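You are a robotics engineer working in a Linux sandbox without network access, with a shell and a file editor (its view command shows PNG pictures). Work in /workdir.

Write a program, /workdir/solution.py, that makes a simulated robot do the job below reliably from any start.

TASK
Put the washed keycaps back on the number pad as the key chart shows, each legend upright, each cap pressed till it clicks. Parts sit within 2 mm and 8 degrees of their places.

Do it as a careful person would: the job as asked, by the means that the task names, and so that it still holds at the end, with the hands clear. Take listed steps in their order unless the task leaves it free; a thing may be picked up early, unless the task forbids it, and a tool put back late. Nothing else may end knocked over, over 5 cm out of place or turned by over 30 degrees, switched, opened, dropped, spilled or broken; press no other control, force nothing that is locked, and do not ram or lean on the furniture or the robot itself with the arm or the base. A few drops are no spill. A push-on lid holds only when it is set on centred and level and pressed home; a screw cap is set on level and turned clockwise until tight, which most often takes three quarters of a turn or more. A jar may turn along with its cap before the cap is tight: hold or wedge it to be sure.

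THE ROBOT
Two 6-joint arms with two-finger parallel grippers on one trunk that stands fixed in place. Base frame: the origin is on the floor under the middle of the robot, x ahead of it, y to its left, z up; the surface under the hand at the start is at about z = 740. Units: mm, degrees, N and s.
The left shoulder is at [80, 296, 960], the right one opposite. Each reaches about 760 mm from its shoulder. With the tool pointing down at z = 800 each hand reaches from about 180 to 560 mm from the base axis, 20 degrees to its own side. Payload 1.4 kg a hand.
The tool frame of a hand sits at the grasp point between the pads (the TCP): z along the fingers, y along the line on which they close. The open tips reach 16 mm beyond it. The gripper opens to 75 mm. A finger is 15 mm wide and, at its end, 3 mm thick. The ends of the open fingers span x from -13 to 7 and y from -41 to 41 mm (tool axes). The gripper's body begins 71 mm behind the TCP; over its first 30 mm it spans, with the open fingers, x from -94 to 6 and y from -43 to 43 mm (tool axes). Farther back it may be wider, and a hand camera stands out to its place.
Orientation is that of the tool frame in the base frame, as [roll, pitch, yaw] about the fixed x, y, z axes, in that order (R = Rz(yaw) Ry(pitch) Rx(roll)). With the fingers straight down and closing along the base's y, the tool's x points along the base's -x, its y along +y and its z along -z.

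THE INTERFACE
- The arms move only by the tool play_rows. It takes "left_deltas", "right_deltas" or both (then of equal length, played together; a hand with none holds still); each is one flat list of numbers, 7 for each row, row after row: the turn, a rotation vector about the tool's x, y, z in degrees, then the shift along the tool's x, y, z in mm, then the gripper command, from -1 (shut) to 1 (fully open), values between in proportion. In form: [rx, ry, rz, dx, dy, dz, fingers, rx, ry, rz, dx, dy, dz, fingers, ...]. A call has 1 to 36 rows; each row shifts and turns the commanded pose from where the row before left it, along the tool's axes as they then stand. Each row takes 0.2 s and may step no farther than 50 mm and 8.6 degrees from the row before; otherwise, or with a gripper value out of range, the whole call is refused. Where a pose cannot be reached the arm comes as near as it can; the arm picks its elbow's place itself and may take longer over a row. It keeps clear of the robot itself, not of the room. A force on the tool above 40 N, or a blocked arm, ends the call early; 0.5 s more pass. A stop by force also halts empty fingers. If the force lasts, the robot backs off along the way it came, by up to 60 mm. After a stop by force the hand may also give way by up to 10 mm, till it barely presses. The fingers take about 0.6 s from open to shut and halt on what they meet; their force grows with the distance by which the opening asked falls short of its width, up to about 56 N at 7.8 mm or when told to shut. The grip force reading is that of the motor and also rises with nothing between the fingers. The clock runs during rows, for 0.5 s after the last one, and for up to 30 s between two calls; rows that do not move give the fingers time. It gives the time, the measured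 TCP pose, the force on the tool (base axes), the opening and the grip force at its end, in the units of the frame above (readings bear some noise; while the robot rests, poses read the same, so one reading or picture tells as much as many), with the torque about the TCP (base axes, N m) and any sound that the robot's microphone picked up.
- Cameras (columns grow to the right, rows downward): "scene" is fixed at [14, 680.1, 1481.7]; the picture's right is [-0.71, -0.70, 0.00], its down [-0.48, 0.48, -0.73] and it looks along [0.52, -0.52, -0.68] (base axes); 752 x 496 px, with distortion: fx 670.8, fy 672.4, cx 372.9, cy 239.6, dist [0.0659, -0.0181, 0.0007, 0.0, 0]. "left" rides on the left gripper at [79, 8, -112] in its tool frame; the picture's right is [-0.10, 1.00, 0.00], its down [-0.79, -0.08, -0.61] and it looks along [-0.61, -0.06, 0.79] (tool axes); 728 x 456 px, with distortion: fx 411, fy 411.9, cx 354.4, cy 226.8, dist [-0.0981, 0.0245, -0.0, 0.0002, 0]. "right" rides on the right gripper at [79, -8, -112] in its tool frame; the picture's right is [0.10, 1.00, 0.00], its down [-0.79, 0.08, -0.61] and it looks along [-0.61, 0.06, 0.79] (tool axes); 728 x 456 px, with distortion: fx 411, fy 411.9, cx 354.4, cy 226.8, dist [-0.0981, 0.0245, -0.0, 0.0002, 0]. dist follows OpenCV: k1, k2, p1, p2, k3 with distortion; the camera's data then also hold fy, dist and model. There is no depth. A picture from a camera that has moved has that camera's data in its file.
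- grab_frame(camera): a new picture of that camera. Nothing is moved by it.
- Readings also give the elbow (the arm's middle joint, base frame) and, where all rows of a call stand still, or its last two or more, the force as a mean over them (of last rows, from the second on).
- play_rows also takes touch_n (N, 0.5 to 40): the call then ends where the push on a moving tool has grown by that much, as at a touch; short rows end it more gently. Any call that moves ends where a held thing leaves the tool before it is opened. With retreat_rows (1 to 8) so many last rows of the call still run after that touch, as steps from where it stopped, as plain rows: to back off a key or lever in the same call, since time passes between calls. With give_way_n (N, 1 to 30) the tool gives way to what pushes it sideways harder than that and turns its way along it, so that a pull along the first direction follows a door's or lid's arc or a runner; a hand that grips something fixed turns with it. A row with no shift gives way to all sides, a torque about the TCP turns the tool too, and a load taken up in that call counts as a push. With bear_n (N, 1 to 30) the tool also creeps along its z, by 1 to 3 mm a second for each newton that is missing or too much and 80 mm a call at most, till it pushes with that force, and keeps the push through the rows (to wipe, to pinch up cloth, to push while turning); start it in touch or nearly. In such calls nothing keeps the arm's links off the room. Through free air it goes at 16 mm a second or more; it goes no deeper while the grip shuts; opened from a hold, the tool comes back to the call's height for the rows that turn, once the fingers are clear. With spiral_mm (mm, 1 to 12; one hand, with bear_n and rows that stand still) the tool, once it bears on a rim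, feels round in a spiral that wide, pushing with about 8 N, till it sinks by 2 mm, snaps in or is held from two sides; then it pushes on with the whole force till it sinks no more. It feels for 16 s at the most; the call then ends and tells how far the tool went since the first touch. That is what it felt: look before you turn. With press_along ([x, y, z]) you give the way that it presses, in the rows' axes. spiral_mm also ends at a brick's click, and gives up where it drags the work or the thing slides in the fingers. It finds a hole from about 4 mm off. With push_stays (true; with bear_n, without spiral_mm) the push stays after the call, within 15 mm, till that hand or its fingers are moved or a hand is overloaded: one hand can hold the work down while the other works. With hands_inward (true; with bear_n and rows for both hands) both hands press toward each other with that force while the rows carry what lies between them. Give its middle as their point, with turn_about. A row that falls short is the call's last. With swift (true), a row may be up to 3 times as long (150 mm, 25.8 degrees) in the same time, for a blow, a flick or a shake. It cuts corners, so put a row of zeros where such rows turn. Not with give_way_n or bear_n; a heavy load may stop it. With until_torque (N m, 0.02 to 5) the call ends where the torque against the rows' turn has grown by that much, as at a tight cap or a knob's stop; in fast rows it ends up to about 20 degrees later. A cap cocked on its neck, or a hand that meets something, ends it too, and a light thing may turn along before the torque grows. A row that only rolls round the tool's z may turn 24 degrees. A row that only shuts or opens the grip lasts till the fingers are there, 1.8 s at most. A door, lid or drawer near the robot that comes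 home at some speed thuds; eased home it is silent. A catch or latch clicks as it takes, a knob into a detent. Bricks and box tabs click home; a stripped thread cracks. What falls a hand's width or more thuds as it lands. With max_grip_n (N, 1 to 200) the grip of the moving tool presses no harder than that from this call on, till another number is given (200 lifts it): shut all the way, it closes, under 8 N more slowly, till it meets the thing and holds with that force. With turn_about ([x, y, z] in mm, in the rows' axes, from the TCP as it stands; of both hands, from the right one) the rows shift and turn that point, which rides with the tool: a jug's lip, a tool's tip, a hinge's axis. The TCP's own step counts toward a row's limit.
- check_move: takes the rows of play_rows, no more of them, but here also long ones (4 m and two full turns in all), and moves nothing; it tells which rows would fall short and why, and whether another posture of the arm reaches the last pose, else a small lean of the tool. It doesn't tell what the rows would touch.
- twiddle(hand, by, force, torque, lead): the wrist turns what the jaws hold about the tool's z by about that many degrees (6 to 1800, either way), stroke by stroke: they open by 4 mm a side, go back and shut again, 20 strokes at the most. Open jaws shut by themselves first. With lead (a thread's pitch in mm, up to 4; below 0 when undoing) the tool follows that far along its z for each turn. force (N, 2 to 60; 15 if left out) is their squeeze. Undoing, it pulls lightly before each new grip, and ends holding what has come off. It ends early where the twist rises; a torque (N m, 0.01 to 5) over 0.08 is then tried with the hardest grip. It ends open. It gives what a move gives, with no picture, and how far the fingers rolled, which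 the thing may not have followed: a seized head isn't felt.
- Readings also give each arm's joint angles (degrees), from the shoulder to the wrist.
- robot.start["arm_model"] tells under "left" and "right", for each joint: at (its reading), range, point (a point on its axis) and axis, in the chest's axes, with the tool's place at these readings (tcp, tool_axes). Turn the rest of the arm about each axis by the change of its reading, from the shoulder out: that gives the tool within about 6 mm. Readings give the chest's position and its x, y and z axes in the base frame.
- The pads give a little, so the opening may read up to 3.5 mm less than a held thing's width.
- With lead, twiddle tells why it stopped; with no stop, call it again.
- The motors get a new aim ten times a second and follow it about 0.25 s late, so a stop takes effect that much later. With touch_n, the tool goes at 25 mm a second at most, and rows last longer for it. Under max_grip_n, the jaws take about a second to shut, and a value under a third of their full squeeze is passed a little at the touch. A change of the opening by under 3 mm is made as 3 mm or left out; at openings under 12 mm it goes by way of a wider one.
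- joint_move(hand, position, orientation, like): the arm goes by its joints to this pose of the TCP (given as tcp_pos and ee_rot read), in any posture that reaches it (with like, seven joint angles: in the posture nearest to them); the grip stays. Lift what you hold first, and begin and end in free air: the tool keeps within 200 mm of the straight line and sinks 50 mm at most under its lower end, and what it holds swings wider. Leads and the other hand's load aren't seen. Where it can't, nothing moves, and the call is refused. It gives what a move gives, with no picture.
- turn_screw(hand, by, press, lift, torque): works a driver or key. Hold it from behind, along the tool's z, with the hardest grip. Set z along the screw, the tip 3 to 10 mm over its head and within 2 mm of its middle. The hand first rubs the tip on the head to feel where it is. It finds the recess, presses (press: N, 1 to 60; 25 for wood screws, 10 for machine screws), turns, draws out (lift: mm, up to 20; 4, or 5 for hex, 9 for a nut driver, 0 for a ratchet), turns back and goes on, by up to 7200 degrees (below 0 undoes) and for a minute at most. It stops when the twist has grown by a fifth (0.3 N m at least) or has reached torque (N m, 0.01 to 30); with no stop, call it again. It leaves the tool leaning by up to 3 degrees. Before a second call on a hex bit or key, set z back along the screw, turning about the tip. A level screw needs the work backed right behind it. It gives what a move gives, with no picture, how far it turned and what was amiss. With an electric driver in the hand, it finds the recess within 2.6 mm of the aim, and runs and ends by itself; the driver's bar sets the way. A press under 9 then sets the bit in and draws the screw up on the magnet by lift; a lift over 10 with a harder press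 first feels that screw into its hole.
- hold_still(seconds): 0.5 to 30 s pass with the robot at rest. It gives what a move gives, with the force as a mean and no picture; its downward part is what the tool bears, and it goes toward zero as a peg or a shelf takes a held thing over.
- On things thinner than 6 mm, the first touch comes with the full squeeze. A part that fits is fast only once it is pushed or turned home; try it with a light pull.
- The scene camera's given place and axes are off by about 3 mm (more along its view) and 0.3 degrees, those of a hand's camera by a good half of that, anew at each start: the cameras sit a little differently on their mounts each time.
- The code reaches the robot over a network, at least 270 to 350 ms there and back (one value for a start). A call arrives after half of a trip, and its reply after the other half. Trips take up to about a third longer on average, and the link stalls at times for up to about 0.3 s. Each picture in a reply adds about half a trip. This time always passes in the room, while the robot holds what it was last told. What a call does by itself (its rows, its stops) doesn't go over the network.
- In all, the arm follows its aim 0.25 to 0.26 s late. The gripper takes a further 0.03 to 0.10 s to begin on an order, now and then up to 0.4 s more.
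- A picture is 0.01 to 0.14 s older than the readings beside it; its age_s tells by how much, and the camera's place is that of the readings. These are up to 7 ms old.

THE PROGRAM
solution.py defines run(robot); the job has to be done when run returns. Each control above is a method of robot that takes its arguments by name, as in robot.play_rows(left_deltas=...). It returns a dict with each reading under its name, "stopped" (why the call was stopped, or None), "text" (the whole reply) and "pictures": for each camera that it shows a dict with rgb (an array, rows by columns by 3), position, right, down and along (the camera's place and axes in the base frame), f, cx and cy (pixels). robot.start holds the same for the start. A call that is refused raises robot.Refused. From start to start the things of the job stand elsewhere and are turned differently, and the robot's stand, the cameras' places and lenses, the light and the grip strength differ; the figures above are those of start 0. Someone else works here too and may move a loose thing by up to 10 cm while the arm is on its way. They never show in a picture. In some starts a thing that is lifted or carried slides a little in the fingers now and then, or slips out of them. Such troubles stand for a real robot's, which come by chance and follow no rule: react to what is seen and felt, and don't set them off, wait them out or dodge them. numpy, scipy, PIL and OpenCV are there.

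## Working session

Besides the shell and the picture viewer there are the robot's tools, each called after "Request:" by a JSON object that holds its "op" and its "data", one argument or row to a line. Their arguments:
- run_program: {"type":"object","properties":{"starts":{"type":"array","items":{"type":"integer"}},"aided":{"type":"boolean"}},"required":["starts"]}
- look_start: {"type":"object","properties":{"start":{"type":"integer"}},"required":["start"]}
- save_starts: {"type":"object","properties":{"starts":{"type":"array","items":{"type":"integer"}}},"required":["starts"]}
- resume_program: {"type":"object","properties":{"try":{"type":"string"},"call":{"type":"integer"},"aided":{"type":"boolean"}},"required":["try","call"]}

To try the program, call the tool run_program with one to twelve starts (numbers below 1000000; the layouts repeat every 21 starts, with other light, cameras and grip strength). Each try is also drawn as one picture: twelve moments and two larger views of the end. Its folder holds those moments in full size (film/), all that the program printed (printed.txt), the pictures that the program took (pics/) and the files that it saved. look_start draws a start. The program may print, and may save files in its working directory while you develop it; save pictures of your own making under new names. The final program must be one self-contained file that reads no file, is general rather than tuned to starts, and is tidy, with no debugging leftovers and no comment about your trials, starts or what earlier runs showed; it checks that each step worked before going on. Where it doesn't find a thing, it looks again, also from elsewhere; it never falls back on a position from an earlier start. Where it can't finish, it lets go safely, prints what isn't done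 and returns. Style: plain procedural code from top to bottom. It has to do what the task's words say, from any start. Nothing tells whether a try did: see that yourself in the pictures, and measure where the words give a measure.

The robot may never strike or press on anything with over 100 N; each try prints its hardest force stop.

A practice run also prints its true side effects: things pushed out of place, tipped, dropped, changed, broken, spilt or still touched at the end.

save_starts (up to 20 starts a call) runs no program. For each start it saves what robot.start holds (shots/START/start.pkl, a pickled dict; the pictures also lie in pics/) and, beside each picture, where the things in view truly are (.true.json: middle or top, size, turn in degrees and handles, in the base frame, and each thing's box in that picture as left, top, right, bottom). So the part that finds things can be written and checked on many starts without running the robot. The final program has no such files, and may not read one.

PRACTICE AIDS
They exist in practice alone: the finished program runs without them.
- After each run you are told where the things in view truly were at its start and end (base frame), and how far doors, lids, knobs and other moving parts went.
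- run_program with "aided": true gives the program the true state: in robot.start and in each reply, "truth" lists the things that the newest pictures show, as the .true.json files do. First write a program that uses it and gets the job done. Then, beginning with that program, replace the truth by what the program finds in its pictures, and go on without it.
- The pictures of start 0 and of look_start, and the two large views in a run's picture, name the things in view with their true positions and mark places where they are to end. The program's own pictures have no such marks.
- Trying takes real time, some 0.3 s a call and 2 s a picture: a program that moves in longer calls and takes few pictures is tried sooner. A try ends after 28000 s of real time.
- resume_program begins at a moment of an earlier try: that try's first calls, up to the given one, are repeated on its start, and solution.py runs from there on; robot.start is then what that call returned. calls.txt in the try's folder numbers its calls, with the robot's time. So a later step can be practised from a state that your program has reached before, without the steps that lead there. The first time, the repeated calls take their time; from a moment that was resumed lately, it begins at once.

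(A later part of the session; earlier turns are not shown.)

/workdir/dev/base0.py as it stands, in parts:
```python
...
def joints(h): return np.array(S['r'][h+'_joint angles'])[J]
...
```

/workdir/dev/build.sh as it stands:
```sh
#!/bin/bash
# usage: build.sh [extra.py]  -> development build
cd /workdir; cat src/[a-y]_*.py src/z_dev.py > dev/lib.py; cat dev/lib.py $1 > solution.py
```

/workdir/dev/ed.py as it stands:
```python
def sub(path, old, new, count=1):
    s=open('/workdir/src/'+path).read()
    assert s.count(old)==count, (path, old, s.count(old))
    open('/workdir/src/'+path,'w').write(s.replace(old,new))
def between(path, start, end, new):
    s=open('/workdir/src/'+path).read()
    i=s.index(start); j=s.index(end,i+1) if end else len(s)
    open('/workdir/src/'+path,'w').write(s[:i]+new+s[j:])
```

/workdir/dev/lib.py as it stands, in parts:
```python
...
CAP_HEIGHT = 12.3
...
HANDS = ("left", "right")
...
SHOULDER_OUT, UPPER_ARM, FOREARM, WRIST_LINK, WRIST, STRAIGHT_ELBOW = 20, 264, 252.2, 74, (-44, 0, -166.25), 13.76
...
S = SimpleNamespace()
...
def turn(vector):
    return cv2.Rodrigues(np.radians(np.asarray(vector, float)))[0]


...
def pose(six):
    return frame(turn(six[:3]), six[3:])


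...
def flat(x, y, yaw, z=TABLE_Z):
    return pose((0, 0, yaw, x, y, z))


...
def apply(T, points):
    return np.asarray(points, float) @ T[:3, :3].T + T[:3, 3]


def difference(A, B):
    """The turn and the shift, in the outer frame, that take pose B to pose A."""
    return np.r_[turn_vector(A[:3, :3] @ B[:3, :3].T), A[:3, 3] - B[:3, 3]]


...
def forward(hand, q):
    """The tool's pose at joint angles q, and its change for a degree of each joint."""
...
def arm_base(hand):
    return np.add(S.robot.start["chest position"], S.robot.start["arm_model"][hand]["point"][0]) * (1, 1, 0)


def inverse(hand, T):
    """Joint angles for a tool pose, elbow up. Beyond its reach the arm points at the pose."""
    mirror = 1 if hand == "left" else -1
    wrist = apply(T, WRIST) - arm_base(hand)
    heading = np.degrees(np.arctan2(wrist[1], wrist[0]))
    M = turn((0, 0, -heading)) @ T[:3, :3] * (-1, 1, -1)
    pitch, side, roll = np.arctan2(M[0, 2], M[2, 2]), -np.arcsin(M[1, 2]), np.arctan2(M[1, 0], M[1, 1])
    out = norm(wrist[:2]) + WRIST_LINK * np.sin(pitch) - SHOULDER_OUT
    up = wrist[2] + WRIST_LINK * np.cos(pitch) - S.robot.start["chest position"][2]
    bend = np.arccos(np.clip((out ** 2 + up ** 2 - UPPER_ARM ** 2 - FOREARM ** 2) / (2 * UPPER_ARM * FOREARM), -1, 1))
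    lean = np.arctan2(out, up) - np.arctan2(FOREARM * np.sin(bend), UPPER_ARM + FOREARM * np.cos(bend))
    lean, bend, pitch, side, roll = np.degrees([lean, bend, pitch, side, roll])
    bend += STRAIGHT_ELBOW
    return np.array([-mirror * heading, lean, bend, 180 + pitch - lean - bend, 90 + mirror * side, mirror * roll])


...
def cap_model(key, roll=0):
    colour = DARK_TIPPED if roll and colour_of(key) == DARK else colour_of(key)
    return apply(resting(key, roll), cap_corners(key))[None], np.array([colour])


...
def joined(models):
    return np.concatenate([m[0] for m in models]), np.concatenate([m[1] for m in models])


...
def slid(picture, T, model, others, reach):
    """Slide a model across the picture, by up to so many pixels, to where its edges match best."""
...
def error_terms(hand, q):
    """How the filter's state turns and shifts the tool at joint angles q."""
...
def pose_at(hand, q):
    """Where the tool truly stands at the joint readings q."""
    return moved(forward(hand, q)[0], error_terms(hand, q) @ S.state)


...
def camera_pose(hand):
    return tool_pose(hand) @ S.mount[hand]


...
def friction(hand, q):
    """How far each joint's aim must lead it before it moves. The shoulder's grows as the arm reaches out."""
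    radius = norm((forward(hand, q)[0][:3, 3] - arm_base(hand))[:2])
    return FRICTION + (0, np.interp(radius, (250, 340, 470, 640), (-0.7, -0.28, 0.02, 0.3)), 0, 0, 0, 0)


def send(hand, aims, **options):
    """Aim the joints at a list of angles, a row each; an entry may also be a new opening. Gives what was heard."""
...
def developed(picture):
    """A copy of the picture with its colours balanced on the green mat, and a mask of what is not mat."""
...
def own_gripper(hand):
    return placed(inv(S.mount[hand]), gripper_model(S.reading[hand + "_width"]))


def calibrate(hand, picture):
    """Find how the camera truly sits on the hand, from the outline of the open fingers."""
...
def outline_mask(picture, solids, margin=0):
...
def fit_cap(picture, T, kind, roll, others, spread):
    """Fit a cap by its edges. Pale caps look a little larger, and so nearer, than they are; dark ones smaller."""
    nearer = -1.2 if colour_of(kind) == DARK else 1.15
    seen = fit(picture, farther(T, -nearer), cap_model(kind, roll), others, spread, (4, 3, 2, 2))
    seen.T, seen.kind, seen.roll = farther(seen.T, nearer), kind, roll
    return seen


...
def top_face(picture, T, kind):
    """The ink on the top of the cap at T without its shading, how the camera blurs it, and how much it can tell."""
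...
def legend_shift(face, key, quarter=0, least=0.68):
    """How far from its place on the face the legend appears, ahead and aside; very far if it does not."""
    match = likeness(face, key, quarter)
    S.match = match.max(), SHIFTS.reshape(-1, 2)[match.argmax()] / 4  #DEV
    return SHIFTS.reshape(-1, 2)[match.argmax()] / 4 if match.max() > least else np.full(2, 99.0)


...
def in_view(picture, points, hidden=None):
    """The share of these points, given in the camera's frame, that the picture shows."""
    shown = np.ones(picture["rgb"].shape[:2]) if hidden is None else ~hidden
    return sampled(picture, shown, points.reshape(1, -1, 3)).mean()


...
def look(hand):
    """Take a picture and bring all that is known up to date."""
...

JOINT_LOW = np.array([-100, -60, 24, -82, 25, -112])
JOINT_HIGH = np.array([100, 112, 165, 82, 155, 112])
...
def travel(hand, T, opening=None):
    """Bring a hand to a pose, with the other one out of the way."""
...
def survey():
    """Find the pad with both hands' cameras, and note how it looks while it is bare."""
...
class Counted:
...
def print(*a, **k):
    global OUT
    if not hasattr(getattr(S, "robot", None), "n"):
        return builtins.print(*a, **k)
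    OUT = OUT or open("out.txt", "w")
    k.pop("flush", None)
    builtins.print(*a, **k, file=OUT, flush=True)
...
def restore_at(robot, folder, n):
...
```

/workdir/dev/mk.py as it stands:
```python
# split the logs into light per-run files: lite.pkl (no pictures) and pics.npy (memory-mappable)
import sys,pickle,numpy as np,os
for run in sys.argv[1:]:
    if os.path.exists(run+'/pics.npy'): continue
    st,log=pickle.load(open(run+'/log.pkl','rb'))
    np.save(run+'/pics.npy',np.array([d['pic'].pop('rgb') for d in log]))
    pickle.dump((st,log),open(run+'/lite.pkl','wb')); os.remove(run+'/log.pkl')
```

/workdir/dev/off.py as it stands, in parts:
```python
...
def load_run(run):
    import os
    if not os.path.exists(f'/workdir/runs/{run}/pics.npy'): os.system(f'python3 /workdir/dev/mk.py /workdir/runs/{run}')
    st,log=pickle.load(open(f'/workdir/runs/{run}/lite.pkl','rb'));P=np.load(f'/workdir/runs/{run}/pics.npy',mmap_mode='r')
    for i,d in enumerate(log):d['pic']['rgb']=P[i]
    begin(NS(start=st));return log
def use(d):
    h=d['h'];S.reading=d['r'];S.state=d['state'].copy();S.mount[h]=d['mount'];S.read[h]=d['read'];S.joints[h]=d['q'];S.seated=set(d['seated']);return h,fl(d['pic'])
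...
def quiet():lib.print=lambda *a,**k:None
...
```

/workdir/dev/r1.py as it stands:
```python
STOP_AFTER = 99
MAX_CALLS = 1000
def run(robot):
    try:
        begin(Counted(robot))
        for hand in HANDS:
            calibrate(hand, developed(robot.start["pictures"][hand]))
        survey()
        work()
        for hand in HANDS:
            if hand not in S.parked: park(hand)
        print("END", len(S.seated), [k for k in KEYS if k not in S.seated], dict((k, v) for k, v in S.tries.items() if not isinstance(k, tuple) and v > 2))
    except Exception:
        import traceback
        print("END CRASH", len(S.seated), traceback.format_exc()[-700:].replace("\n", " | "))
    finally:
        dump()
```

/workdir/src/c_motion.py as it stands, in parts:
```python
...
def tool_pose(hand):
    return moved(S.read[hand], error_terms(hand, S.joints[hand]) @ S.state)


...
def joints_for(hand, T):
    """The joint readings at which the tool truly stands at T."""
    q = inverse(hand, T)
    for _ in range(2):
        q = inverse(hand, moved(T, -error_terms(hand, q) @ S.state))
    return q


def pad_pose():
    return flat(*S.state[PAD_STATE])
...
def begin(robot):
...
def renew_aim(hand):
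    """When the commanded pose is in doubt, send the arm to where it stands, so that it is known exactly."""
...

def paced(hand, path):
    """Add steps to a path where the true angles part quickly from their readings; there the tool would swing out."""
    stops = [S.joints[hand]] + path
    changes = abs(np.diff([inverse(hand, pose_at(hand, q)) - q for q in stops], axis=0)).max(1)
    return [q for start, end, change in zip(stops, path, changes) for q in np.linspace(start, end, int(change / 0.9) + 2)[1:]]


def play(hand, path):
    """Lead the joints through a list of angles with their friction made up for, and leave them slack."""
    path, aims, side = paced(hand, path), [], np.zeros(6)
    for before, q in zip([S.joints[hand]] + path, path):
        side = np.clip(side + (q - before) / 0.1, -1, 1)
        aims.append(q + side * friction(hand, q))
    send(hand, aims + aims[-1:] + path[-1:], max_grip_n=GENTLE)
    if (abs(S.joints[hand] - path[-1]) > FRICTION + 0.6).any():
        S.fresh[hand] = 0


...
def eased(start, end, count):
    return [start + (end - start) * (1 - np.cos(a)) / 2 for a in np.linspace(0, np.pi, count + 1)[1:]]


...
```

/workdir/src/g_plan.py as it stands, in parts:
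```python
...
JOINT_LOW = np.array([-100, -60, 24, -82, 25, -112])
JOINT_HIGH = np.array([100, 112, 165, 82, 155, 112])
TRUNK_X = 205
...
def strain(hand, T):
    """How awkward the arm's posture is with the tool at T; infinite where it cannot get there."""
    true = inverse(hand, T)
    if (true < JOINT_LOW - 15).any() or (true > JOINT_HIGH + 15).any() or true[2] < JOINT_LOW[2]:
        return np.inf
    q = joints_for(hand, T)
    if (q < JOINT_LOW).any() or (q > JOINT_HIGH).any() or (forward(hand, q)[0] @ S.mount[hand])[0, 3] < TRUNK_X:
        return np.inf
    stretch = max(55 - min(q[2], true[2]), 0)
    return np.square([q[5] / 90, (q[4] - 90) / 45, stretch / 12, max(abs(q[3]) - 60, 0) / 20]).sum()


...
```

Request:
{"op": "resume_program", "data": {
  "try": "035_start4",
  "call": 145
}}

```text
start 4: the program ran to its end; ended at 379 s after 20 calls; force stops 0; side effects: none; picture: runs/041_start4/film.png
truly, at the start (base frame, mm): num lock keycap middle [687.0, 328.0, 746.0], turned 31.0 degrees; slash keycap middle [331.0, 266.0, 746.0], turned 158.0 degrees; star keycap middle [535.0, 205.0, 746.0], turned 114.0 degrees; minus keycap middle [372.0, -184.0, 746.0], turned -46.0 degrees; digit seven keycap middle [465.0, 153.0, 746.0], turned 126.0 degrees; digit eight keycap middle [421.0, 127.0, 746.0], turned 97.0 degrees; digit nine keycap middle [474.0, -54.0, 746.0], turned 41.0 degrees; plus keycap middle [318.0, -90.0, 746.0], turned 114.0 degrees; digit four keycap middle [310.0, 80.0, 746.0], turned 149.0 degrees; digit five keycap middle [475.0, -123.0, 746.0], turned 11.0 degrees; digit six keycap middle [515.0, 156.0, 746.0], turned 76.0 degrees; digit one keycap middle [346.0, 381.0, 746.0], turned -160.0 degrees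; digit two keycap middle [478.0, -198.0, 746.0], turned 163.0 degrees; digit three keycap middle [523.0, -83.0, 746.0], turned -64.0 degrees; enter keycap middle [668.0, 255.0, 746.0], turned -56.0 degrees; digit zero keycap middle [575.0, -126.0, 746.0], turned 132.0 degrees
truly, at the end (base frame, mm): num lock keycap middle [687.0, 328.0, 746.0], turned 31.0 degrees; slash keycap middle [562.0, 59.0, 770.0], turned 91.0 degrees; star keycap middle [562.0, 40.0, 770.0], turned -88.0 degrees; minus keycap middle [561.0, 21.0, 770.0], turned -91.0 degrees; digit seven keycap middle [528.0, 215.0, 746.0], turned 140.0 degrees; digit eight keycap middle [421.0, 127.0, 746.0], turned 97.0 degrees; digit nine keycap middle [474.0, -54.0, 746.0], turned 41.0 degrees; plus keycap middle [318.0, -90.0, 746.0], turned 114.0 degrees; digit five keycap middle [475.0, -123.0, 746.0], turned 11.0 degrees; digit six keycap middle [449.0, 169.0, 746.0], turned 57.0 degrees; digit one keycap middle [346.0, 381.0, 746.0], turned -160.0 degrees; digit two keycap middle [478.0, -198.0, 746.0], turned 163.0 degrees; digit three keycap middle [523.0, -83.0, 746.0], turned -64.0 degrees; enter keycap middle [668.0, 255.0, 746.0], turned -56.0 degrees; digit zero keycap middle [575.0, -126.0, 746.0], turned 132.0 degrees; decimal point keycap middle [379.0, -97.0, 746.0], turned -151.0 degrees
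truly, parts that move: digit zero switch stem slides from 0 (shut) to 3 (open) mm: -0 at the start, -0 to -0 on the way, -0 at the end; num lock switch stem slides from 0 (shut) to 3 (open) mm: -0 at the start, -0 to -0 on the way, -0 at the end
   #146 t 335 l 29 rows p [696.2, 327.4, 776.4] aim-q [ 0.06 -0.83  0.64  0.02  0.12  0.25] F [7.8, 0.4, -1.8] w 35.8 0.0 
      went [-0.09  0.46 -4.96] [-0.06  0.83 -0.64 -0.02 -0.12 -0.25]
   #149 t 343 l 30 rows p [479.7, 89.8, 816.3] aim-q [ 0.11 -0.17 -0.61 -0.11  0.09 -0.04] F [0.9, -0.4, -0.9] w 35.8 0.1 
      went [-3.52  2.45 -4.06] [-0.11  0.17  0.61  0.11 -0.09  0.04]
   #152 t 351 l 32 rows p [698.5, 328.3, 778.1] aim-q [ 0.13 -0.25 -0.38  0.99  0.28  0.25] F [8.6, -0.2, -1.8] w 35.8 0.1 
      went [ 1.36  0.76 -3.51] [-0.13  0.25  0.38 -0.99 -0.28 -0.25]
   #155 t 359 l 32 rows p [472.8, 93.0, 810.5] aim-q [ 0.05 -0.4  -1.53 -0.55 -0.03 -0.19] F [-2.9, 2.0, -1.4] w 35.8 0.0 
      went [-10.46   5.62  -9.87] [-0.05  0.4   1.53  0.55  0.03  0.19]
   #159 t 369 l 32 rows p [692.5, 327.6, 765.3] aim-q [ 0.01 -2.82  2.72 -1.6   0.13  0.12] F [8.5, 0.7, -1.7] w 35.8 0.1 
      went [ -4.64   0.06 -16.31] [-0.01  2.82 -2.72  1.6  -0.13 -0.12]
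   #163 t 378 l 32 rows p [473.2, 91.8, 811.1] aim-q [-0.06 -0.27 -1.64 -0.28  0.   -0.01] F [-4.2, 2.0, -2.2] w 35.8 0.0 
      went [-10.06   4.42  -9.27] [ 0.06  0.27  1.64  0.28 -0.    0.01]
```

```bash
cd /workdir && cat > dev/x4.py <<'E'
import sys; sys.path.insert(0,'dev')
from off import *
quiet()
log=load_run('035_start4')
for d in log:
  if d['call'] in (145,147,153,156,167,174,179,181):
    h,_=use(d); e=np.array(d['r'][h+'_elbow'])-arm_base(h); q=d['q']
    print(d['call'],q,'lean from elbow %.1f'%np.degrees(np.arctan2(norm(e[:2])-20,e[2]-960)),'true',inverse(h,pose_at(h,q)),'err',difference(pose_at(h,q),d['read']))
E
python3 dev/x4.py; ls runs/041_start4/film
```

```text
145 [26.56 48.36 71.86 46.07 89.36 -0.13] lean from elbow 48.2 true [28.37 42.34 82.32 35.46 90.35  0.33] err [ -2.13  -5.86  -1.08  -5.4  -11.24   4.25]
147 [  2.33  81.23  26.23  37.51 116.03  28.03] lean from elbow 81.1 true [  2.55  66.98  55.43  16.45 116.6   26.97] err [ 0.78 -5.67 -0.62 -9.26  0.13 11.02]
153 [-0.06 61.5  35.25 74.34 89.59  1.23] lean from elbow 61.5 true [ 0.07 49.54 57.31 58.06 90.03  0.11] err [ 0.66 -6.19 -1.13 -3.31  0.97  1.78]
156 [  1.8   81.68  25.44  36.65 112.48  23.75] lean from elbow 81.5 true [  1.99  67.18  55.21  15.27 113.02  22.66] err [ 0.87 -5.72 -0.63 -9.19  0.28 11.28]
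167 [  1.7   78.61  29.58  38.61 111.38  25.01] lean from elbow 78.7 true [  1.84  65.44  56.41  18.81 111.89  23.87] err [ 0.86 -5.75 -0.7  -8.12  0.79 10.63]
174 [  2.09  73.15  39.66  29.77 113.73  25.21] lean from elbow 73.0 true [  2.31  62.79  60.71  12.96 114.28  24.09] err [ 0.86 -5.7  -0.63 -8.43  0.16 12.06]
179 [  2.04  77.4   39.95  25.22 112.77  25.  ] lean from elbow 77.3 true [  2.24  67.4   60.87   8.18 113.31  23.88] err [ 0.87 -5.72 -0.64 -8.35  0.25 11.93]
181 [  2.04  77.37  40.04  25.16 112.77  25.  ] lean from elbow 77.3 true [  2.12  67.12  60.61   8.9  112.88  24.13] err [ 0.4  -5.63 -0.63 -8.15  0.19 14.73]
00_327s.png
01_327s.png
02_351s.png
03_351s.png
04_351s.png
05_351s.png
06_369s.png
07_369s.png
08_369s.png
09_369s.png
10_379s.png
11_379s.png
```

```bash
cd /workdir && tail -36 runs/038_start4/calls.txt | tr '\n' ';'; echo; tail -20 runs/041_start4/calls.txt | tr '\n' ';'
```

```text
145 327.5 s grab_frame;146 332.7 s play_rows;147 333.1 s grab_frame;148 333.5 s grab_frame;149 334.0 s grab_frame;150 334.6 s grab_frame;151 335.0 s grab_frame;152 335.5 s grab_frame;153 337.0 s hold_still;154 338.1 s joint_move;155 342.8 s play_rows;156 343.1 s grab_frame;157 343.6 s grab_frame;158 344.1 s grab_frame;159 344.5 s grab_frame;160 345.0 s grab_frame;161 345.5 s grab_frame;162 347.1 s hold_still;163 348.2 s joint_move;164 353.6 s play_rows;165 354.1 s grab_frame;166 354.6 s grab_frame;167 355.0 s grab_frame;168 355.5 s grab_frame;169 356.0 s grab_frame;170 356.4 s grab_frame;171 357.9 s hold_still;172 359.0 s joint_move;173 364.5 s play_rows;174 364.8 s grab_frame;175 365.4 s grab_frame;176 365.9 s grab_frame;177 366.4 s grab_frame;178 366.9 s grab_frame;179 367.4 s grab_frame;180 368.9 s hold_still;
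146 334.6 s play_rows;147 335.1 s grab_frame;148 335.6 s grab_frame;149 342.6 s play_rows;150 342.9 s grab_frame;151 343.4 s grab_frame;152 350.8 s play_rows;153 351.2 s grab_frame;154 351.7 s grab_frame;155 359.1 s play_rows;156 359.4 s grab_frame;157 359.9 s grab_frame;158 361.1 s joint_move;159 368.6 s play_rows;160 369.0 s grab_frame;161 369.5 s grab_frame;162 370.7 s joint_move;163 378.0 s play_rows;164 378.3 s grab_frame;165 378.7 s grab_frame;
```

```bash
cd /workdir && cat > dev/r4.py <<'E'
def edge(p):
    rgb = p["rgb"].astype(float)[:, 180:200].mean(1)
    g = rgb[:, 1] - rgb[:, 0] > 18
    k = np.nonzero(g)[0]
    k = k[k < 300]
    return np.degrees(np.arctan((k.max() - p["cy"]) / p["f"])) if len(k) else 99
def run(robot):
    restore_at(robot, "035_start4", 145)
    h = "left"
    A, B, C = np.array([-3, 66, 26, 60, 90, 0.]), np.array([-3, 52, 50, 50, 90, 0.]), np.array([-3, 40, 75, 37, 90, 0.])
    builtins.print([inverse(h, pose_at(h, q)) - q for q in (A, B, C)], [pose_at(h, q)[:3, 3] for q in (A, B, C)])
    travel(h, pose_at(h, C), 35)
    for q, n in ((B, 20), (A, 30), (B, 5), (A, 5), (B, 12), (A, 12), (B, 20), (C, 5), (B, 5), (A, 20), (C, 12), (A, 12)):
        path = list(np.linspace(S.joints[h], q, n + 1)[1:])
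        side = np.sign(q - S.joints[h])
        send(h, [p + side * friction(h, p) for p in path])
        t = S.reading["time_s"]
        e = [edge(S.robot.grab_frame(camera=h)["pictures"][h]) for i in range(7)]
        builtins.print(q[2], n, S.joints[h] - q, S.reading["stopped"], np.array(e) - e[-1], e[-1])
E
bash dev/build.sh dev/r4.py
```

```text
(no output)
```

Request:
{"op": "resume_program", "data": {
  "try": "035_start4",
  "call": 145
}}

```text
start 4: the program ran to its end; ended at 417 s after 97 calls; force stops 0; side effects: none; picture: runs/042_start4/film.png
truly, at the start (base frame, mm): num lock keycap middle [687.0, 328.0, 746.0], turned 31.0 degrees; slash keycap middle [331.0, 266.0, 746.0], turned 158.0 degrees; star keycap middle [535.0, 205.0, 746.0], turned 114.0 degrees; minus keycap middle [372.0, -184.0, 746.0], turned -46.0 degrees; digit seven keycap middle [465.0, 153.0, 746.0], turned 126.0 degrees; digit eight keycap middle [421.0, 127.0, 746.0], turned 97.0 degrees; digit nine keycap middle [474.0, -54.0, 746.0], turned 41.0 degrees; plus keycap middle [318.0, -90.0, 746.0], turned 114.0 degrees; digit four keycap middle [310.0, 80.0, 746.0], turned 149.0 degrees; digit five keycap middle [475.0, -123.0, 746.0], turned 11.0 degrees; digit six keycap middle [515.0, 156.0, 746.0], turned 76.0 degrees; digit one keycap middle [346.0, 381.0, 746.0], turned -160.0 degrees; digit two keycap middle [478.0, -198.0, 746.0], turned 163.0 degrees; digit three keycap middle [523.0, -83.0, 746.0], turned -64.0 degrees; enter keycap middle [668.0, 255.0, 746.0], turned -56.0 degrees; digit zero keycap middle [575.0, -126.0, 746.0], turned 132.0 degrees
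truly, at the end (base frame, mm): num lock keycap middle [687.0, 328.0, 746.0], turned 31.0 degrees; slash keycap middle [562.0, 59.0, 770.0], turned 91.0 degrees; star keycap middle [562.0, 40.0, 770.0], turned -88.0 degrees; minus keycap middle [561.0, 21.0, 770.0], turned -91.0 degrees; digit seven keycap middle [528.0, 215.0, 746.0], turned 140.0 degrees; digit eight keycap middle [421.0, 127.0, 746.0], turned 97.0 degrees; digit nine keycap middle [474.0, -54.0, 746.0], turned 41.0 degrees; plus keycap middle [318.0, -90.0, 746.0], turned 114.0 degrees; digit four keycap middle [310.0, 80.0, 746.0], turned 149.0 degrees; digit five keycap middle [475.0, -123.0, 746.0], turned 11.0 degrees; digit six keycap middle [515.0, 156.0, 746.0], turned 76.0 degrees; digit two keycap middle [478.0, -198.0, 746.0], turned 163.0 degrees; digit three keycap middle [523.0, -83.0, 746.0], turned -64.0 degrees; enter keycap middle [668.0, 255.0, 746.0], turned -56.0 degrees; digit zero keycap middle [575.0, -126.0, 746.0], turned 132.0 degrees; decimal point keycap middle [379.0, -97.0, 746.0], turned -151.0 degrees
truly, parts that move: digit zero switch stem slides from 0 (shut) to 3 (open) mm: -0 at the start, -0 to -0 on the way, -0 at the end
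[array([ -0.  , -14.45,  27.41, -19.04,   0.59,  -1.06]), array([ -0.02,  -8.61,  15.11, -12.57,   0.58,  -1.07]), array([-0.05, -6.03,  9.6 , -9.66,  0.56, -1.09])] [array([636.14, 332.75, 895.45]), array([609.96, 331.51, 907.63]), array([568.67, 329.55, 891.02])]
50.0 20 [ 0.13 -0.07  1.13 -0.36 -0.2   0.21] None [ 0.    0.   -0.14 -0.14 -0.14 -0.14  0.  ] -4.008334700501672
26.0 30 [-0.34  2.11 -1.77  1.46  0.02  0.06] None [-2.23 -0.14  0.   -0.14  0.    0.    0.  ] 0.02788115571318178
50.0 5 [-0.07 -0.82  0.78 -0.46 -0.19  0.03] None [12.08 13.46 15.38 12.63  8.61  4.71  0.  ] -6.908729155931132
26.0 5 [-0.04 -0.8   3.9  -1.3  -0.02 -0.03] None [-14.03 -12.55 -14.16 -10.66  -6.26  -1.81   0.  ] 1.7002513737650984
50.0 12 [ 0.04  0.15  0.62 -0.37  0.16  0.12] None [10.55  6.13  2.78  0.14  0.14  0.14  0.  ] -3.175197537442808
26.0 12 [-0.25  1.13  0.67  1.2   0.01  0.04] None [-10.47  -5.7   -1.67  -0.14   0.     0.     0.  ] -0.11152449080951687
50.0 20 [ 0.05  0.22  0.62  0.17 -0.17 -0.13] None [0.   0.14 0.14 0.14 0.   0.14 0.  ] -3.7307934536804104
75.0 5 [-0.45 -0.03 -0.02  0.66 -0.03 -0.04] None [0.14 0.14 0.14 0.14 0.14 0.14 0.  ] -2.34071419197802
50.0 5 [-0.16  0.12  0.22 -0.34  0.16  0.12] None [0. 0. 0. 0. 0. 0. 0.] -4.285687662645736
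26.0 20 [-0.04  1.47  0.15  1.48 -0.08  0.06] None [-6.11 -1.95  0.    0.    0.    0.    0.  ] -0.25092881691466673
75.0 12 [-0.07  0.29  1.23  0.07  0.11  0.03] stopped in row 12 (left hand): the arm was blocked; the commanded pose is now the measured one [8.59 8.72 5.7  1.95 0.   0.   0.  ] -0.3903301721717848
26.0 12 [  0.19   7.78 -11.78   6.4   -0.01  -0.01] stopped in row 12 (left hand): the arm was blocked; the commanded pose is now the measured one [-18.64 -15.51 -11.22  -6.91  -2.5    0.     0.  ] -1.5052361357910577
```

```bash
cd /workdir && python3 - <<'E'
s=open('/workdir/dev/r4.py').read()
a=s.index("    for q, n in"); 
s=s[:a]+'''    M = (A * 0.6 + B * 0.4)
    for q, rate in ((A, 0.4), (M, 0.4), (A, 0.4), (B, 0.4), (A, 0.55), (M, 0.55), (C, 0.55), (M, 0.55), (A, 0.3), (M, 0.3), (C, 1.5), (B, 1.5)):
        fine = np.linspace(S.joints[h], q, 200)
        d = np.r_[0, np.cumsum(np.maximum(abs(np.diff([inverse(h, pose_at(h, p)) - p for p in fine], axis=0)).max(1) / rate, abs(np.diff(fine[:, 2])) / 8))]
        n = int(d[-1]) + 1
        path = [fine[min(np.searchsorted(d, x), 199)] for x in np.linspace(0, d[-1], n + 1)[1:]]
        side = np.sign(q - S.joints[h])
        send(h, [p + side * friction(h, p) for p in path])
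        e = [edge(S.robot.grab_frame(camera=h)["pictures"][h]) for i in range(4)]
        builtins.print(q[2], rate, n, S.joints[h] - q, S.reading["stopped"], np.array(e) - e[-1], round(e[-1], 1))
'''
open('/workdir/dev/r4.py','w').write(s)
E
bash dev/build.sh dev/r4.py
```

```text
(no output)
```

Request:
{"op": "resume_program", "data": {
  "try": "035_start4",
  "call": 145
}}

```text
start 4: the program ran to its end; ended at 418 s after 62 calls; force stops 0; side effects: none; picture: runs/043_start4/film.png
truly, at the start (base frame, mm): num lock keycap middle [687.0, 328.0, 746.0], turned 31.0 degrees; slash keycap middle [331.0, 266.0, 746.0], turned 158.0 degrees; star keycap middle [535.0, 205.0, 746.0], turned 114.0 degrees; minus keycap middle [372.0, -184.0, 746.0], turned -46.0 degrees; digit seven keycap middle [465.0, 153.0, 746.0], turned 126.0 degrees; digit eight keycap middle [421.0, 127.0, 746.0], turned 97.0 degrees; digit nine keycap middle [474.0, -54.0, 746.0], turned 41.0 degrees; plus keycap middle [318.0, -90.0, 746.0], turned 114.0 degrees; digit four keycap middle [310.0, 80.0, 746.0], turned 149.0 degrees; digit five keycap middle [475.0, -123.0, 746.0], turned 11.0 degrees; digit six keycap middle [515.0, 156.0, 746.0], turned 76.0 degrees; digit one keycap middle [346.0, 381.0, 746.0], turned -160.0 degrees; digit two keycap middle [478.0, -198.0, 746.0], turned 163.0 degrees; digit three keycap middle [523.0, -83.0, 746.0], turned -64.0 degrees; enter keycap middle [668.0, 255.0, 746.0], turned -56.0 degrees; digit zero keycap middle [575.0, -126.0, 746.0], turned 132.0 degrees
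truly, at the end (base frame, mm): num lock keycap middle [687.0, 328.0, 746.0], turned 31.0 degrees; slash keycap middle [562.0, 59.0, 770.0], turned 91.0 degrees; star keycap middle [562.0, 40.0, 770.0], turned -88.0 degrees; minus keycap middle [561.0, 21.0, 770.0], turned -91.0 degrees; digit seven keycap middle [528.0, 215.0, 746.0], turned 140.0 degrees; digit eight keycap middle [421.0, 127.0, 746.0], turned 97.0 degrees; digit nine keycap middle [474.0, -54.0, 746.0], turned 41.0 degrees; plus keycap middle [318.0, -90.0, 746.0], turned 114.0 degrees; digit four keycap middle [310.0, 80.0, 746.0], turned 149.0 degrees; digit five keycap middle [475.0, -123.0, 746.0], turned 11.0 degrees; digit six keycap middle [515.0, 156.0, 746.0], turned 76.0 degrees; digit two keycap middle [478.0, -198.0, 746.0], turned 163.0 degrees; digit three keycap middle [523.0, -83.0, 746.0], turned -64.0 degrees; enter keycap middle [668.0, 255.0, 746.0], turned -56.0 degrees; digit zero keycap middle [575.0, -126.0, 746.0], turned 132.0 degrees; decimal point keycap middle [379.0, -97.0, 746.0], turned -151.0 degrees
truly, parts that move: digit zero switch stem slides from 0 (shut) to 3 (open) mm: -0 at the start, -0 to -0 on the way, -0 at the end
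[array([ -0.  , -14.45,  27.41, -19.04,   0.59,  -1.06]), array([ -0.02,  -8.61,  15.11, -12.57,   0.58,  -1.07]), array([-0.05, -6.03,  9.6 , -9.66,  0.56, -1.09])] [array([636.14, 332.75, 895.45]), array([609.96, 331.51, 907.63]), array([568.67, 329.55, 891.02])]
26.0 0.4 46 [ 0.09  1.13 -0.45  0.72 -0.41 -0.01] None [0. 0. 0. 0.] -1.1
35.6 0.4 17 [-0.2  -1.68  2.66 -1.79 -0.01  0.18] None [0.14 0.14 0.   0.  ] -6.1
26.0 0.4 20 [0.1  0.97 0.74 1.29 0.2  0.  ] None [-2.37  0.    0.    0.  ] -0.9
50.0 0.4 31 [-0.19  0.89 -1.49  0.9   0.05 -0.08] None [0. 0. 0. 0.] -4.7
26.0 0.55 22 [ 0.16  3.39 -2.91  2.72 -0.04  0.15] None [-5.29 -0.84 -0.14  0.  ] 1.7
35.6 0.55 16 [-0.14 -1.66  1.67 -1.31  0.23  0.06] None [1.1 0.  0.  0. ] -6.1
75.0 0.55 20 [ 0.22  0.14 -0.37  0.53 -0.04 -0.06] None [0.   0.14 0.14 0.  ] -2.5
35.6 0.55 22 [-0.08  0.5  -0.52  0.62  0.35  0.11] None [0. 0. 0. 0.] -4.0
26.0 0.3 20 [ 0.2   2.04 -0.44  1.1   0.15 -0.09] None [0. 0. 0. 0.] 0.7
35.6 0.3 23 [-0.1  -1.08  0.25 -0.76  0.04  0.09] None [0. 0. 0. 0.] -6.4
75.0 1.5 8 [0.21 0.04 0.6  0.76 0.   0.01] None [5.01 1.12 0.14 0.  ] -0.1
50.0 1.5 4 [-0.1   0.77 -2.22  0.56 -0.01  0.  ] None [-0.14  0.    0.    0.  ] -5.8
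```

```bash
cd /workdir && cat > dev/x6.py <<'E'
import sys; sys.path.insert(0,'dev')
from off import *
quiet()
for run in ['035_start%d'%s for s in (4,7,14,15,17,13,1,2,8,9,12,18)]:
    log=load_run(run); out=[]; errs={'left':[],'right':[]}
    for i,d in enumerate(log[:-1]):
        h=d['h']; S.state=log[i+1]['state'].copy(); T=pose_at(h,d['q'])
        w=apply(T,WRIST)-arm_base(h); hd=np.degrees(np.arctan2(w[1],w[0])); M=turn((0,0,-hd))@T[:3,:3]*(-1,1,-1); p=np.arctan2(M[0,2],M[2,2])
        r=np.hypot(norm(w[:2])+74*np.sin(p)-20,w[2]+74*np.cos(p)-960)
        dl=np.linalg.solve(forward(h,d['q'])[1],error_terms(h,d['q'])@S.state)
        errs[h].append(dl[2]*np.sin(np.radians(d['q'][2]-13.76)/2)*258*np.pi/180)
        if r>514.3: out.append('%d%s q%.0f r%.0f'%(d['call'],h[0],d['q'][2],r))
    print(run,{h:round(np.median(e),1) for h,e in errs.items()},out)
E
python3 dev/x6.py
```

```text
035_start4 {'left': 25.9, 'right': 0.4} []
035_start7 {'left': 8.0, 'right': 9.3} []
035_start14 {'left': 9.1, 'right': -0.9} []
035_start15 {'left': 15.4, 'right': -9.9} ['11r q32 r518', '163r q20 r524']
035_start17 {'left': 17.9, 'right': 7.9} []
035_start13 {'left': 1.8, 'right': 5.5} []
035_start1 {'left': -8.9, 'right': 3.2} []
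035_start2 {'left': -2.8, 'right': -1.6} []
035_start8 {'left': 1.9, 'right': -8.9} []
035_start9 {'left': -0.3, 'right': 1.6} ['305l q26 r516', '319l q25 r516', '350l q28 r515']
035_start12 {'left': 12.1, 'right': -8.6} []
035_start18 {'left': -2.3, 'right': -5.0} []
```

```bash
cd /workdir && cat > dev/p1.py <<'E'
import sys; sys.path.insert(0,'dev')
from ed import *
between('c_motion.py','def paced(','def play(','''def paced(hand, path):
    """Add steps to a path where the joints' offsets change quickly, as in a stretched arm, or the tool would swing out."""
    stops = [S.joints[hand]] + path
    offsets = [np.linalg.solve(forward(hand, q)[1], error_terms(hand, q) @ S.state) for q in stops]
    counts = abs(np.diff(offsets, axis=0)).max(1).astype(int) + 2
    return [q for start, end, count in zip(stops, path, counts) for q in np.linspace(start, end, count)[1:]]


''')
sub('g_plan.py','''    true = inverse(hand, T)
    if (true < JOINT_LOW - 15).any() or (true > JOINT_HIGH + 15).any() or true[2] < JOINT_LOW[2]:
        return np.inf
    q = joints_for(hand, T)
    if (q < JOINT_LOW).any() or (q > JOINT_HIGH).any() or (forward(hand, q)[0] @ S.mount[hand])[0, 3] < TRUNK_X:
        return np.inf
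    stretch = max(55 - min(q[2], true[2]), 0)
    return np.square([q[5] / 90, (q[4] - 90) / 45, stretch / 12, max(abs(q[3]) - 60, 0) / 20]).sum()
''','''    q = inverse(hand, T)
    if (q > JOINT_LOW - 15).all() and (q < JOINT_HIGH + 15).all():
        q = joints_for(hand, T)
    if (q < JOINT_LOW).any() or (q > JOINT_HIGH).any() or (forward(hand, q)[0] @ S.mount[hand])[0, 3] < TRUNK_X:
        return np.inf
    return np.square([q[5] / 90, (q[4] - 90) / 45, max(55 - q[2], 0) / 12, max(abs(q[3]) - 60, 0) / 20]).sum()
''')
E
cat dev/ed.py; python3 dev/p1.py; sed -n '/^def paced/,/^def grip_pose/p' src/c_motion.py
cat > dev/r4.py <<'E'
def run(robot):
    begin(Counted(robot))
    for hand in HANDS:
        calibrate(hand, developed(robot.start["pictures"][hand]))
    survey()
    h = "right"
    q0 = S.joints[h].copy()
    for e in (50, 35, 28, 24, 21, 50):
        q = q0 + np.array([0, -0.5, 1, -0.5, 0, 0]) * (e - q0[2])
        renew_aim(h)
        play(h, eased(S.joints[h], q, 6))
        known = S.state.copy(), S.doubt.copy()
        for i in range(2):
            look(h)
            S.state, S.doubt = known[0].copy(), known[1].copy()
        print("Q", S.joints[h], inverse(h, tool_pose(h)))
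    builtins.print("".join(l for l in open("out.txt") if " pad " in l or l[0] == "Q" or "rows" in l))
E
bash dev/build.sh dev/r4.py
```

```text
def sub(path, old, new, count=1):
    s=open('/workdir/src/'+path).read()
    assert s.count(old)==count, (path, old, s.count(old))
    open('/workdir/src/'+path,'w').write(s.replace(old,new))
def between(path, start, end, new):
    s=open('/workdir/src/'+path).read()
    i=s.index(start); j=s.index(end,i+1) if end else len(s)
    open('/workdir/src/'+path,'w').write(s[:i]+new+s[j:])
def paced(hand, path):
    """Add steps to a path where the joints' offsets change quickly, as in a stretched arm, or the tool would swing out."""
    stops = [S.joints[hand]] + path
    offsets = [np.linalg.solve(forward(hand, q)[1], error_terms(hand, q) @ S.state) for q in stops]
    counts = abs(np.diff(offsets, axis=0)).max(1).astype(int) + 2
    return [q for start, end, count in zip(stops, path, counts) for q in np.linspace(start, end, count)[1:]]


def play(hand, path):
    """Lead the joints through a list of angles with their friction made up for, and leave them slack."""
    path, aims, side = paced(hand, path), [], np.zeros(6)
    for before, q in zip([S.joints[hand]] + path, path):
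        side = np.clip(side + (q - before) / 0.1, -1, 1)
        aims.append(q + side * friction(hand, q))
    send(hand, aims + aims[-1:] + path[-1:], max_grip_n=GENTLE)
    if (abs(S.joints[hand] - path[-1]) > FRICTION + 0.6).any():
        S.fresh[hand] = 0


def grip_pose(tilt, ahead, height):
```

Request:
{"op": "run_program", "data": {
  "starts": [15],
  "aided": true
}}

```text
start 15: the program ran to its end; ended at 70 s after 30 calls; force stops 1, the hardest at 40 N; side effects: none; picture: runs/044_start15/film.png
truly, at the start (base frame, mm): num lock keycap middle [300.0, 334.0, 746.0], turned -111.0 degrees; slash keycap middle [783.0, 333.0, 746.0], turned 94.0 degrees; star keycap middle [550.0, 269.0, 746.0], turned 32.0 degrees; minus keycap middle [467.0, -102.0, 746.0], turned 19.0 degrees; digit seven keycap middle [464.0, 270.0, 746.0], turned 61.0 degrees; digit eight keycap middle [678.0, 372.0, 746.0], turned -9.0 degrees; digit nine keycap middle [463.0, -44.0, 746.0], turned -16.0 degrees; plus keycap middle [300.0, 27.0, 746.0], turned 12.0 degrees; digit four keycap middle [378.0, 255.0, 746.0], turned -68.0 degrees; digit five keycap middle [367.0, 91.0, 746.0], turned 26.0 degrees; digit six keycap middle [359.0, 305.0, 746.0], turned 163.0 degrees; digit one keycap middle [423.0, -35.0, 746.0], turned 58.0 degrees; digit two keycap middle [337.0, 154.0, 746.0], turned -27.0 degrees; digit three keycap middle [520.0, -42.0, 746.0], turned 122.0 degrees; enter keycap middle [512.0, 462.0, 746.0], turned 159.0 degrees; digit zero keycap middle [586.0, -36.0, 746.0], turned -71.0 degrees
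truly, at the end (base frame, mm): num lock keycap middle [300.0, 334.0, 746.0], turned -111.0 degrees; slash keycap middle [783.0, 333.0, 746.0], turned 94.0 degrees; star keycap middle [550.0, 269.0, 746.0], turned 32.0 degrees; minus keycap middle [467.0, -102.0, 746.0], turned 19.0 degrees; digit seven keycap middle [464.0, 270.0, 746.0], turned 61.0 degrees; digit eight keycap middle [678.0, 372.0, 746.0], turned -9.0 degrees; digit nine keycap middle [463.0, -44.0, 746.0], turned -16.0 degrees; plus keycap middle [300.0, 27.0, 746.0], turned 12.0 degrees; digit four keycap middle [378.0, 255.0, 746.0], turned -68.0 degrees; digit five keycap middle [367.0, 91.0, 746.0], turned 26.0 degrees; digit six keycap middle [359.0, 305.0, 746.0], turned 163.0 degrees; digit one keycap middle [423.0, -35.0, 746.0], turned 58.0 degrees; digit two keycap middle [337.0, 154.0, 746.0], turned -27.0 degrees; digit three keycap middle [520.0, -42.0, 746.0], turned 122.0 degrees; enter keycap middle [512.0, 462.0, 746.0], turned 159.0 degrees; digit zero keycap middle [586.0, -36.0, 746.0], turned -71.0 degrees
4, 954.3] aim-q [ 0.03 -0.46  0.35 -0.41 -0.4  -0.78] F [2.6, 1.5, 0.1] w 74.9 0.0 
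   #9 t 35 r 32 rows p [483.1, 68.5, 826.7] aim-q [-0.03 -0.21  0.38  0.63  0.71 -0.49] F [2.4, 0.6, -0.1] w 74.9 0.1 
      pad 0.92 814 shown 1.0 [ 3.67 -1.95  1.67  1.32 17.75 11.78]
   #11 t 39 r 11 rows p [468.1, 55.9, 818.4] aim-q [ 0.   -0.41 -0.53  0.35  0.07 -0.09] F [-1.9, -1.9, -1.3] w 74.9 0.1 
      pad 0.90 684 shown 1.0 [ 0.05 -0.01 -0.09 -2.51 -2.64  0.74]
      pad 0.89 683 shown 1.0 [ 0.06 -0.02 -0.09 -2.57 -2.66  0.6 ]
Q [40.81 60.38 50.53 48.88 89.21  0.58] [40.49 64.29 43.89 55.48 91.02  1.09]
   #14 t 45 r 11 rows p [485.6, 70.6, 837.2] aim-q [ 0.01  0.61  0.97 -0.28  0.03  0.1 ] F [-9.4, -9.0, 0.0] w 74.9 0.1 
      pad 0.91 818 shown 1.0 [ 0.13 -0.01 -0.05  0.14  1.05 -0.89]
      pad 0.92 828 shown 1.0 [ 0.25 -0.14 -0.04  0.77  1.57 -0.33]
Q [40.8  66.85 34.03 57.01 89.26  0.38] [40.51 77.5  13.76 70.49 91.06  0.92]
   #17 t 50 r 11 rows p [488.3, 73.7, 836.9] aim-q [-0.05  0.8   0.45 -0.05  0.05  0.14] F [-9.1, -7.5, -0.9] w 74.9 0.1 
      pad 0.90 828 shown 1.0 [-0.11  0.28  0.08  1.73  3.46 -0.55]
      pad 0.90 825 shown 1.0 [-0.07  0.28  0.09  1.75  3.5  -0.51]
Q [40.86 70.16 27.55 60.29 89.24  0.34] [40.57 77.65 13.76 70.44 91.04  0.89]
   #20 t 55 r 11 rows p [483.0, 68.8, 815.0] aim-q [-0.03 -0.63 -1.18  0.01  0.01 -0.03] F [8.2, 7.5, -1.3] w 74.9 0.1 
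      pad 0.90 763 shown 1.0 [-0.18  0.14  0.01  2.67  3.04  4.07]
      pad 0.90 759 shown 1.0 [-0.22  0.19 -0.01  2.44  2.88  3.97]
Q [40.83 73.59 25.18 62.23 89.28  0.51] [40.54 79.88 13.76 71.21 91.09  1.05]
   #24 t 61 r 20 rows p [463.8, 52.1, 771.9] aim-q [0. 0. 0. 0. 0. 0.] F [6.6, 5.0, -2.7] w 74.9 0.0 ['stops so far: 1, the hardest at 40 N', 'stopped in row 10 (right hand): the force on the tool passed its limit at 40 N (the readings are from after the stop); the commanded pose is now the measured one']
      pad 0.88 640 shown 0.4 [ -1.88   2.13   0.05  -4.52  -4.33 -13.85]
      pad 0.85 529 shown 0.4 [-0.98  1.01  0.08 -0.26 -0.86 -4.19]
Q [40.77 78.5  24.46 65.53 89.1   0.47] [40.46 84.36 13.76 74.22 90.94  0.98]
   #28 t 68 r 15 rows p [468.7, 56.4, 822.0] aim-q [-0.03 -0.24 -0.07 -0.09 -0.04 -0.12] F [3.9, 2.6, 0.3] w 74.9 0.0 ['stops so far: 1, the hardest at 40 N']
      pad 0.91 694 shown 1.0 [ 0.03 -0.07 -0.09 -2.49 -2.07  1.06]
      pad 0.92 704 shown 1.0 [ 0.03 -0.08 -0.09 -2.46 -2.03  1.08]
Q [40.84 60.21 50.07 49.32 89.33  0.61] [40.52 64.21 43.21 56.02 91.13  1.12]
```

```bash
cd /workdir && cat > dev/p1.py <<'E'
import sys; sys.path.insert(0,'dev')
from ed import *
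sub('a_geom.py','''    """Joint angles for a tool pose, elbow up. Beyond its reach the arm points at the pose."""''','''    """Joint angles for a tool pose, elbow up. Beyond its reach the arm points at the pose, not quite stretched."""''')
sub('a_geom.py','''    bend = np.arccos(np.clip((out ** 2 + up ** 2 - UPPER_ARM ** 2 - FOREARM ** 2) / (2 * UPPER_ARM * FOREARM), -1, 1))''',
'''    bend = np.arccos(np.clip((out ** 2 + up ** 2 - UPPER_ARM ** 2 - FOREARM ** 2) / (2 * UPPER_ARM * FOREARM), -1, 0.97))''')
sub('g_plan.py','JOINT_LOW = np.array([-100, -60, 24,','JOINT_LOW = np.array([-100, -60, 28,')
E
python3 dev/p1.py; python3 -c "import numpy as np; print(np.degrees(np.arccos(0.97))+13.76)"; bash dev/build.sh dev/r1.py
cat > dev/x7.py <<'E'
import sys; sys.path.insert(0,'dev')
from off import *
import lib
quiet()
for run in ['035_start%d'%s for s in (4,7,14,15,17,13,1,2,8,9,12,18)]:
    log=load_run(run); out=[]
    for d in log:
        th=[t for t in d['truth'] or [] if 'plus keycap' in t['name']]
        if not th or th[0]['centre'][2]>747: continue
        h,p=use(d); t=th[0]; T=inv(camera_pose(h))@flat(*t['centre'][:2],t['yaw']+90)
        if T[2,3]>260 or in_view(p,apply(T,cap_model('+')[0]))<0.99: continue
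        front=[own_gripper(h)]
        s=fit_cap(p,slid(p,T,cap_model('+'),front,18),'+',0,front,(1.5,1.5,6,4,4,4))
        face=apply(s.T,[(x,y,CAP_HEIGHT) for x in (-5,0,5) for y in (-5,0,5)])
        if s.share<0.6 or in_view(p,face,outline_mask(p,joined(front)[0]))<0.99: continue
        f=top_face(p,s.T,'+'); sh=legend_shift(f,'+'); r=inv(s.T)[:3,3]
        if sh[0]<50: out.append('%.2f(%d,%+.1f)'%(sh[0],norm(s.T[:3,3]),r[0]/r[2]))
    print(run,' '.join(out))
E
python3 dev/x7.py
```

```text
27.82986774757213
035_start4 -0.25(332,+0.4) -0.50(220,+1.1) -0.75(208,+1.4) -0.75(208,+1.4) 0.25(171,-1.2) 0.50(151,-1.5) 0.50(152,-1.5)
035_start7 0.00(212,-0.1) 0.25(177,-0.5) 0.25(160,-0.6) 0.25(160,-0.6) 0.25(180,-0.7) 0.50(161,-0.9) 0.50(160,-1.0) 0.75(272,-1.8) 1.25(260,-2.6) 1.25(260,-2.5) -0.25(222,-0.1) 0.50(173,-1.0) 0.75(154,-1.3) 0.75(153,-1.3)
035_start14 -0.75(240,+1.3) -0.75(219,+1.5) -0.75(216,+1.5) -0.75(216,+1.5) -0.75(206,+1.8) -0.50(239,+1.3) -0.50(232,+1.4) -0.75(223,+1.5) -0.50(167,+1.2) -1.00(152,+1.6) -1.00(150,+1.6) -1.00(148,+1.6)
035_start15 0.25(165,-1.4) 0.75(152,-1.9) 0.75(152,-1.9)
035_start17 -0.50(182,+0.9) -0.50(171,+1.2) -1.00(154,+1.5) -1.00(153,+1.6) -0.75(152,+1.6)
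035_start13 0.00(189,-0.3) 0.50(205,-1.3) 0.75(188,-1.9) 0.75(189,-1.9) -0.50(173,+0.9) -0.50(153,+1.1) 0.50(170,-1.0) 0.50(148,-1.4) 0.50(148,-1.4)
035_start1 0.50(286,-1.1) 0.50(296,-1.1) 0.50(286,-1.1) 0.50(287,-1.1) 0.50(289,-1.1) 1.25(319,-2.3) 1.75(310,-3.3) 1.25(309,-3.2) 0.50(287,-1.1) 0.50(173,-1.1) 0.75(154,-1.4) 0.75(154,-1.3)
035_start2 -1.00(235,+1.9) -1.25(221,+2.7) -1.50(221,+2.6) -1.50(222,+2.7) -1.50(222,+2.7) -0.25(199,+0.5) 0.00(161,-0.2) 0.00(146,-0.2) 0.50(172,-1.1) 0.50(151,-1.3) 0.75(152,-1.3)
035_start8 0.25(247,+0.1) 0.75(166,-1.4) 1.25(148,-2.0) 1.00(149,-2.0) 1.00(149,-2.0)
035_start9 0.25(259,-0.2) 0.50(175,-1.2) 0.50(177,-1.1) 1.00(157,-1.4) 1.25(156,-1.4) 0.75(154,-1.4)
035_start12 -0.50(173,+1.1) -0.50(169,+1.2) -0.75(168,+1.3) -0.50(168,+1.3) -1.00(165,+1.6) -0.50(175,+1.1) -1.25(162,+1.9) -0.50(177,+1.0) -0.75(155,+1.2) -0.50(154,+1.2) -0.50(154,+1.2)
035_start18 0.00(251,+0.2) 0.00(236,-0.4) -0.50(173,+0.9) -0.50(151,+1.1) 0.50(174,-1.1) 0.75(154,-1.5) 0.75(155,-1.4) 0.75(154,-1.5)
```

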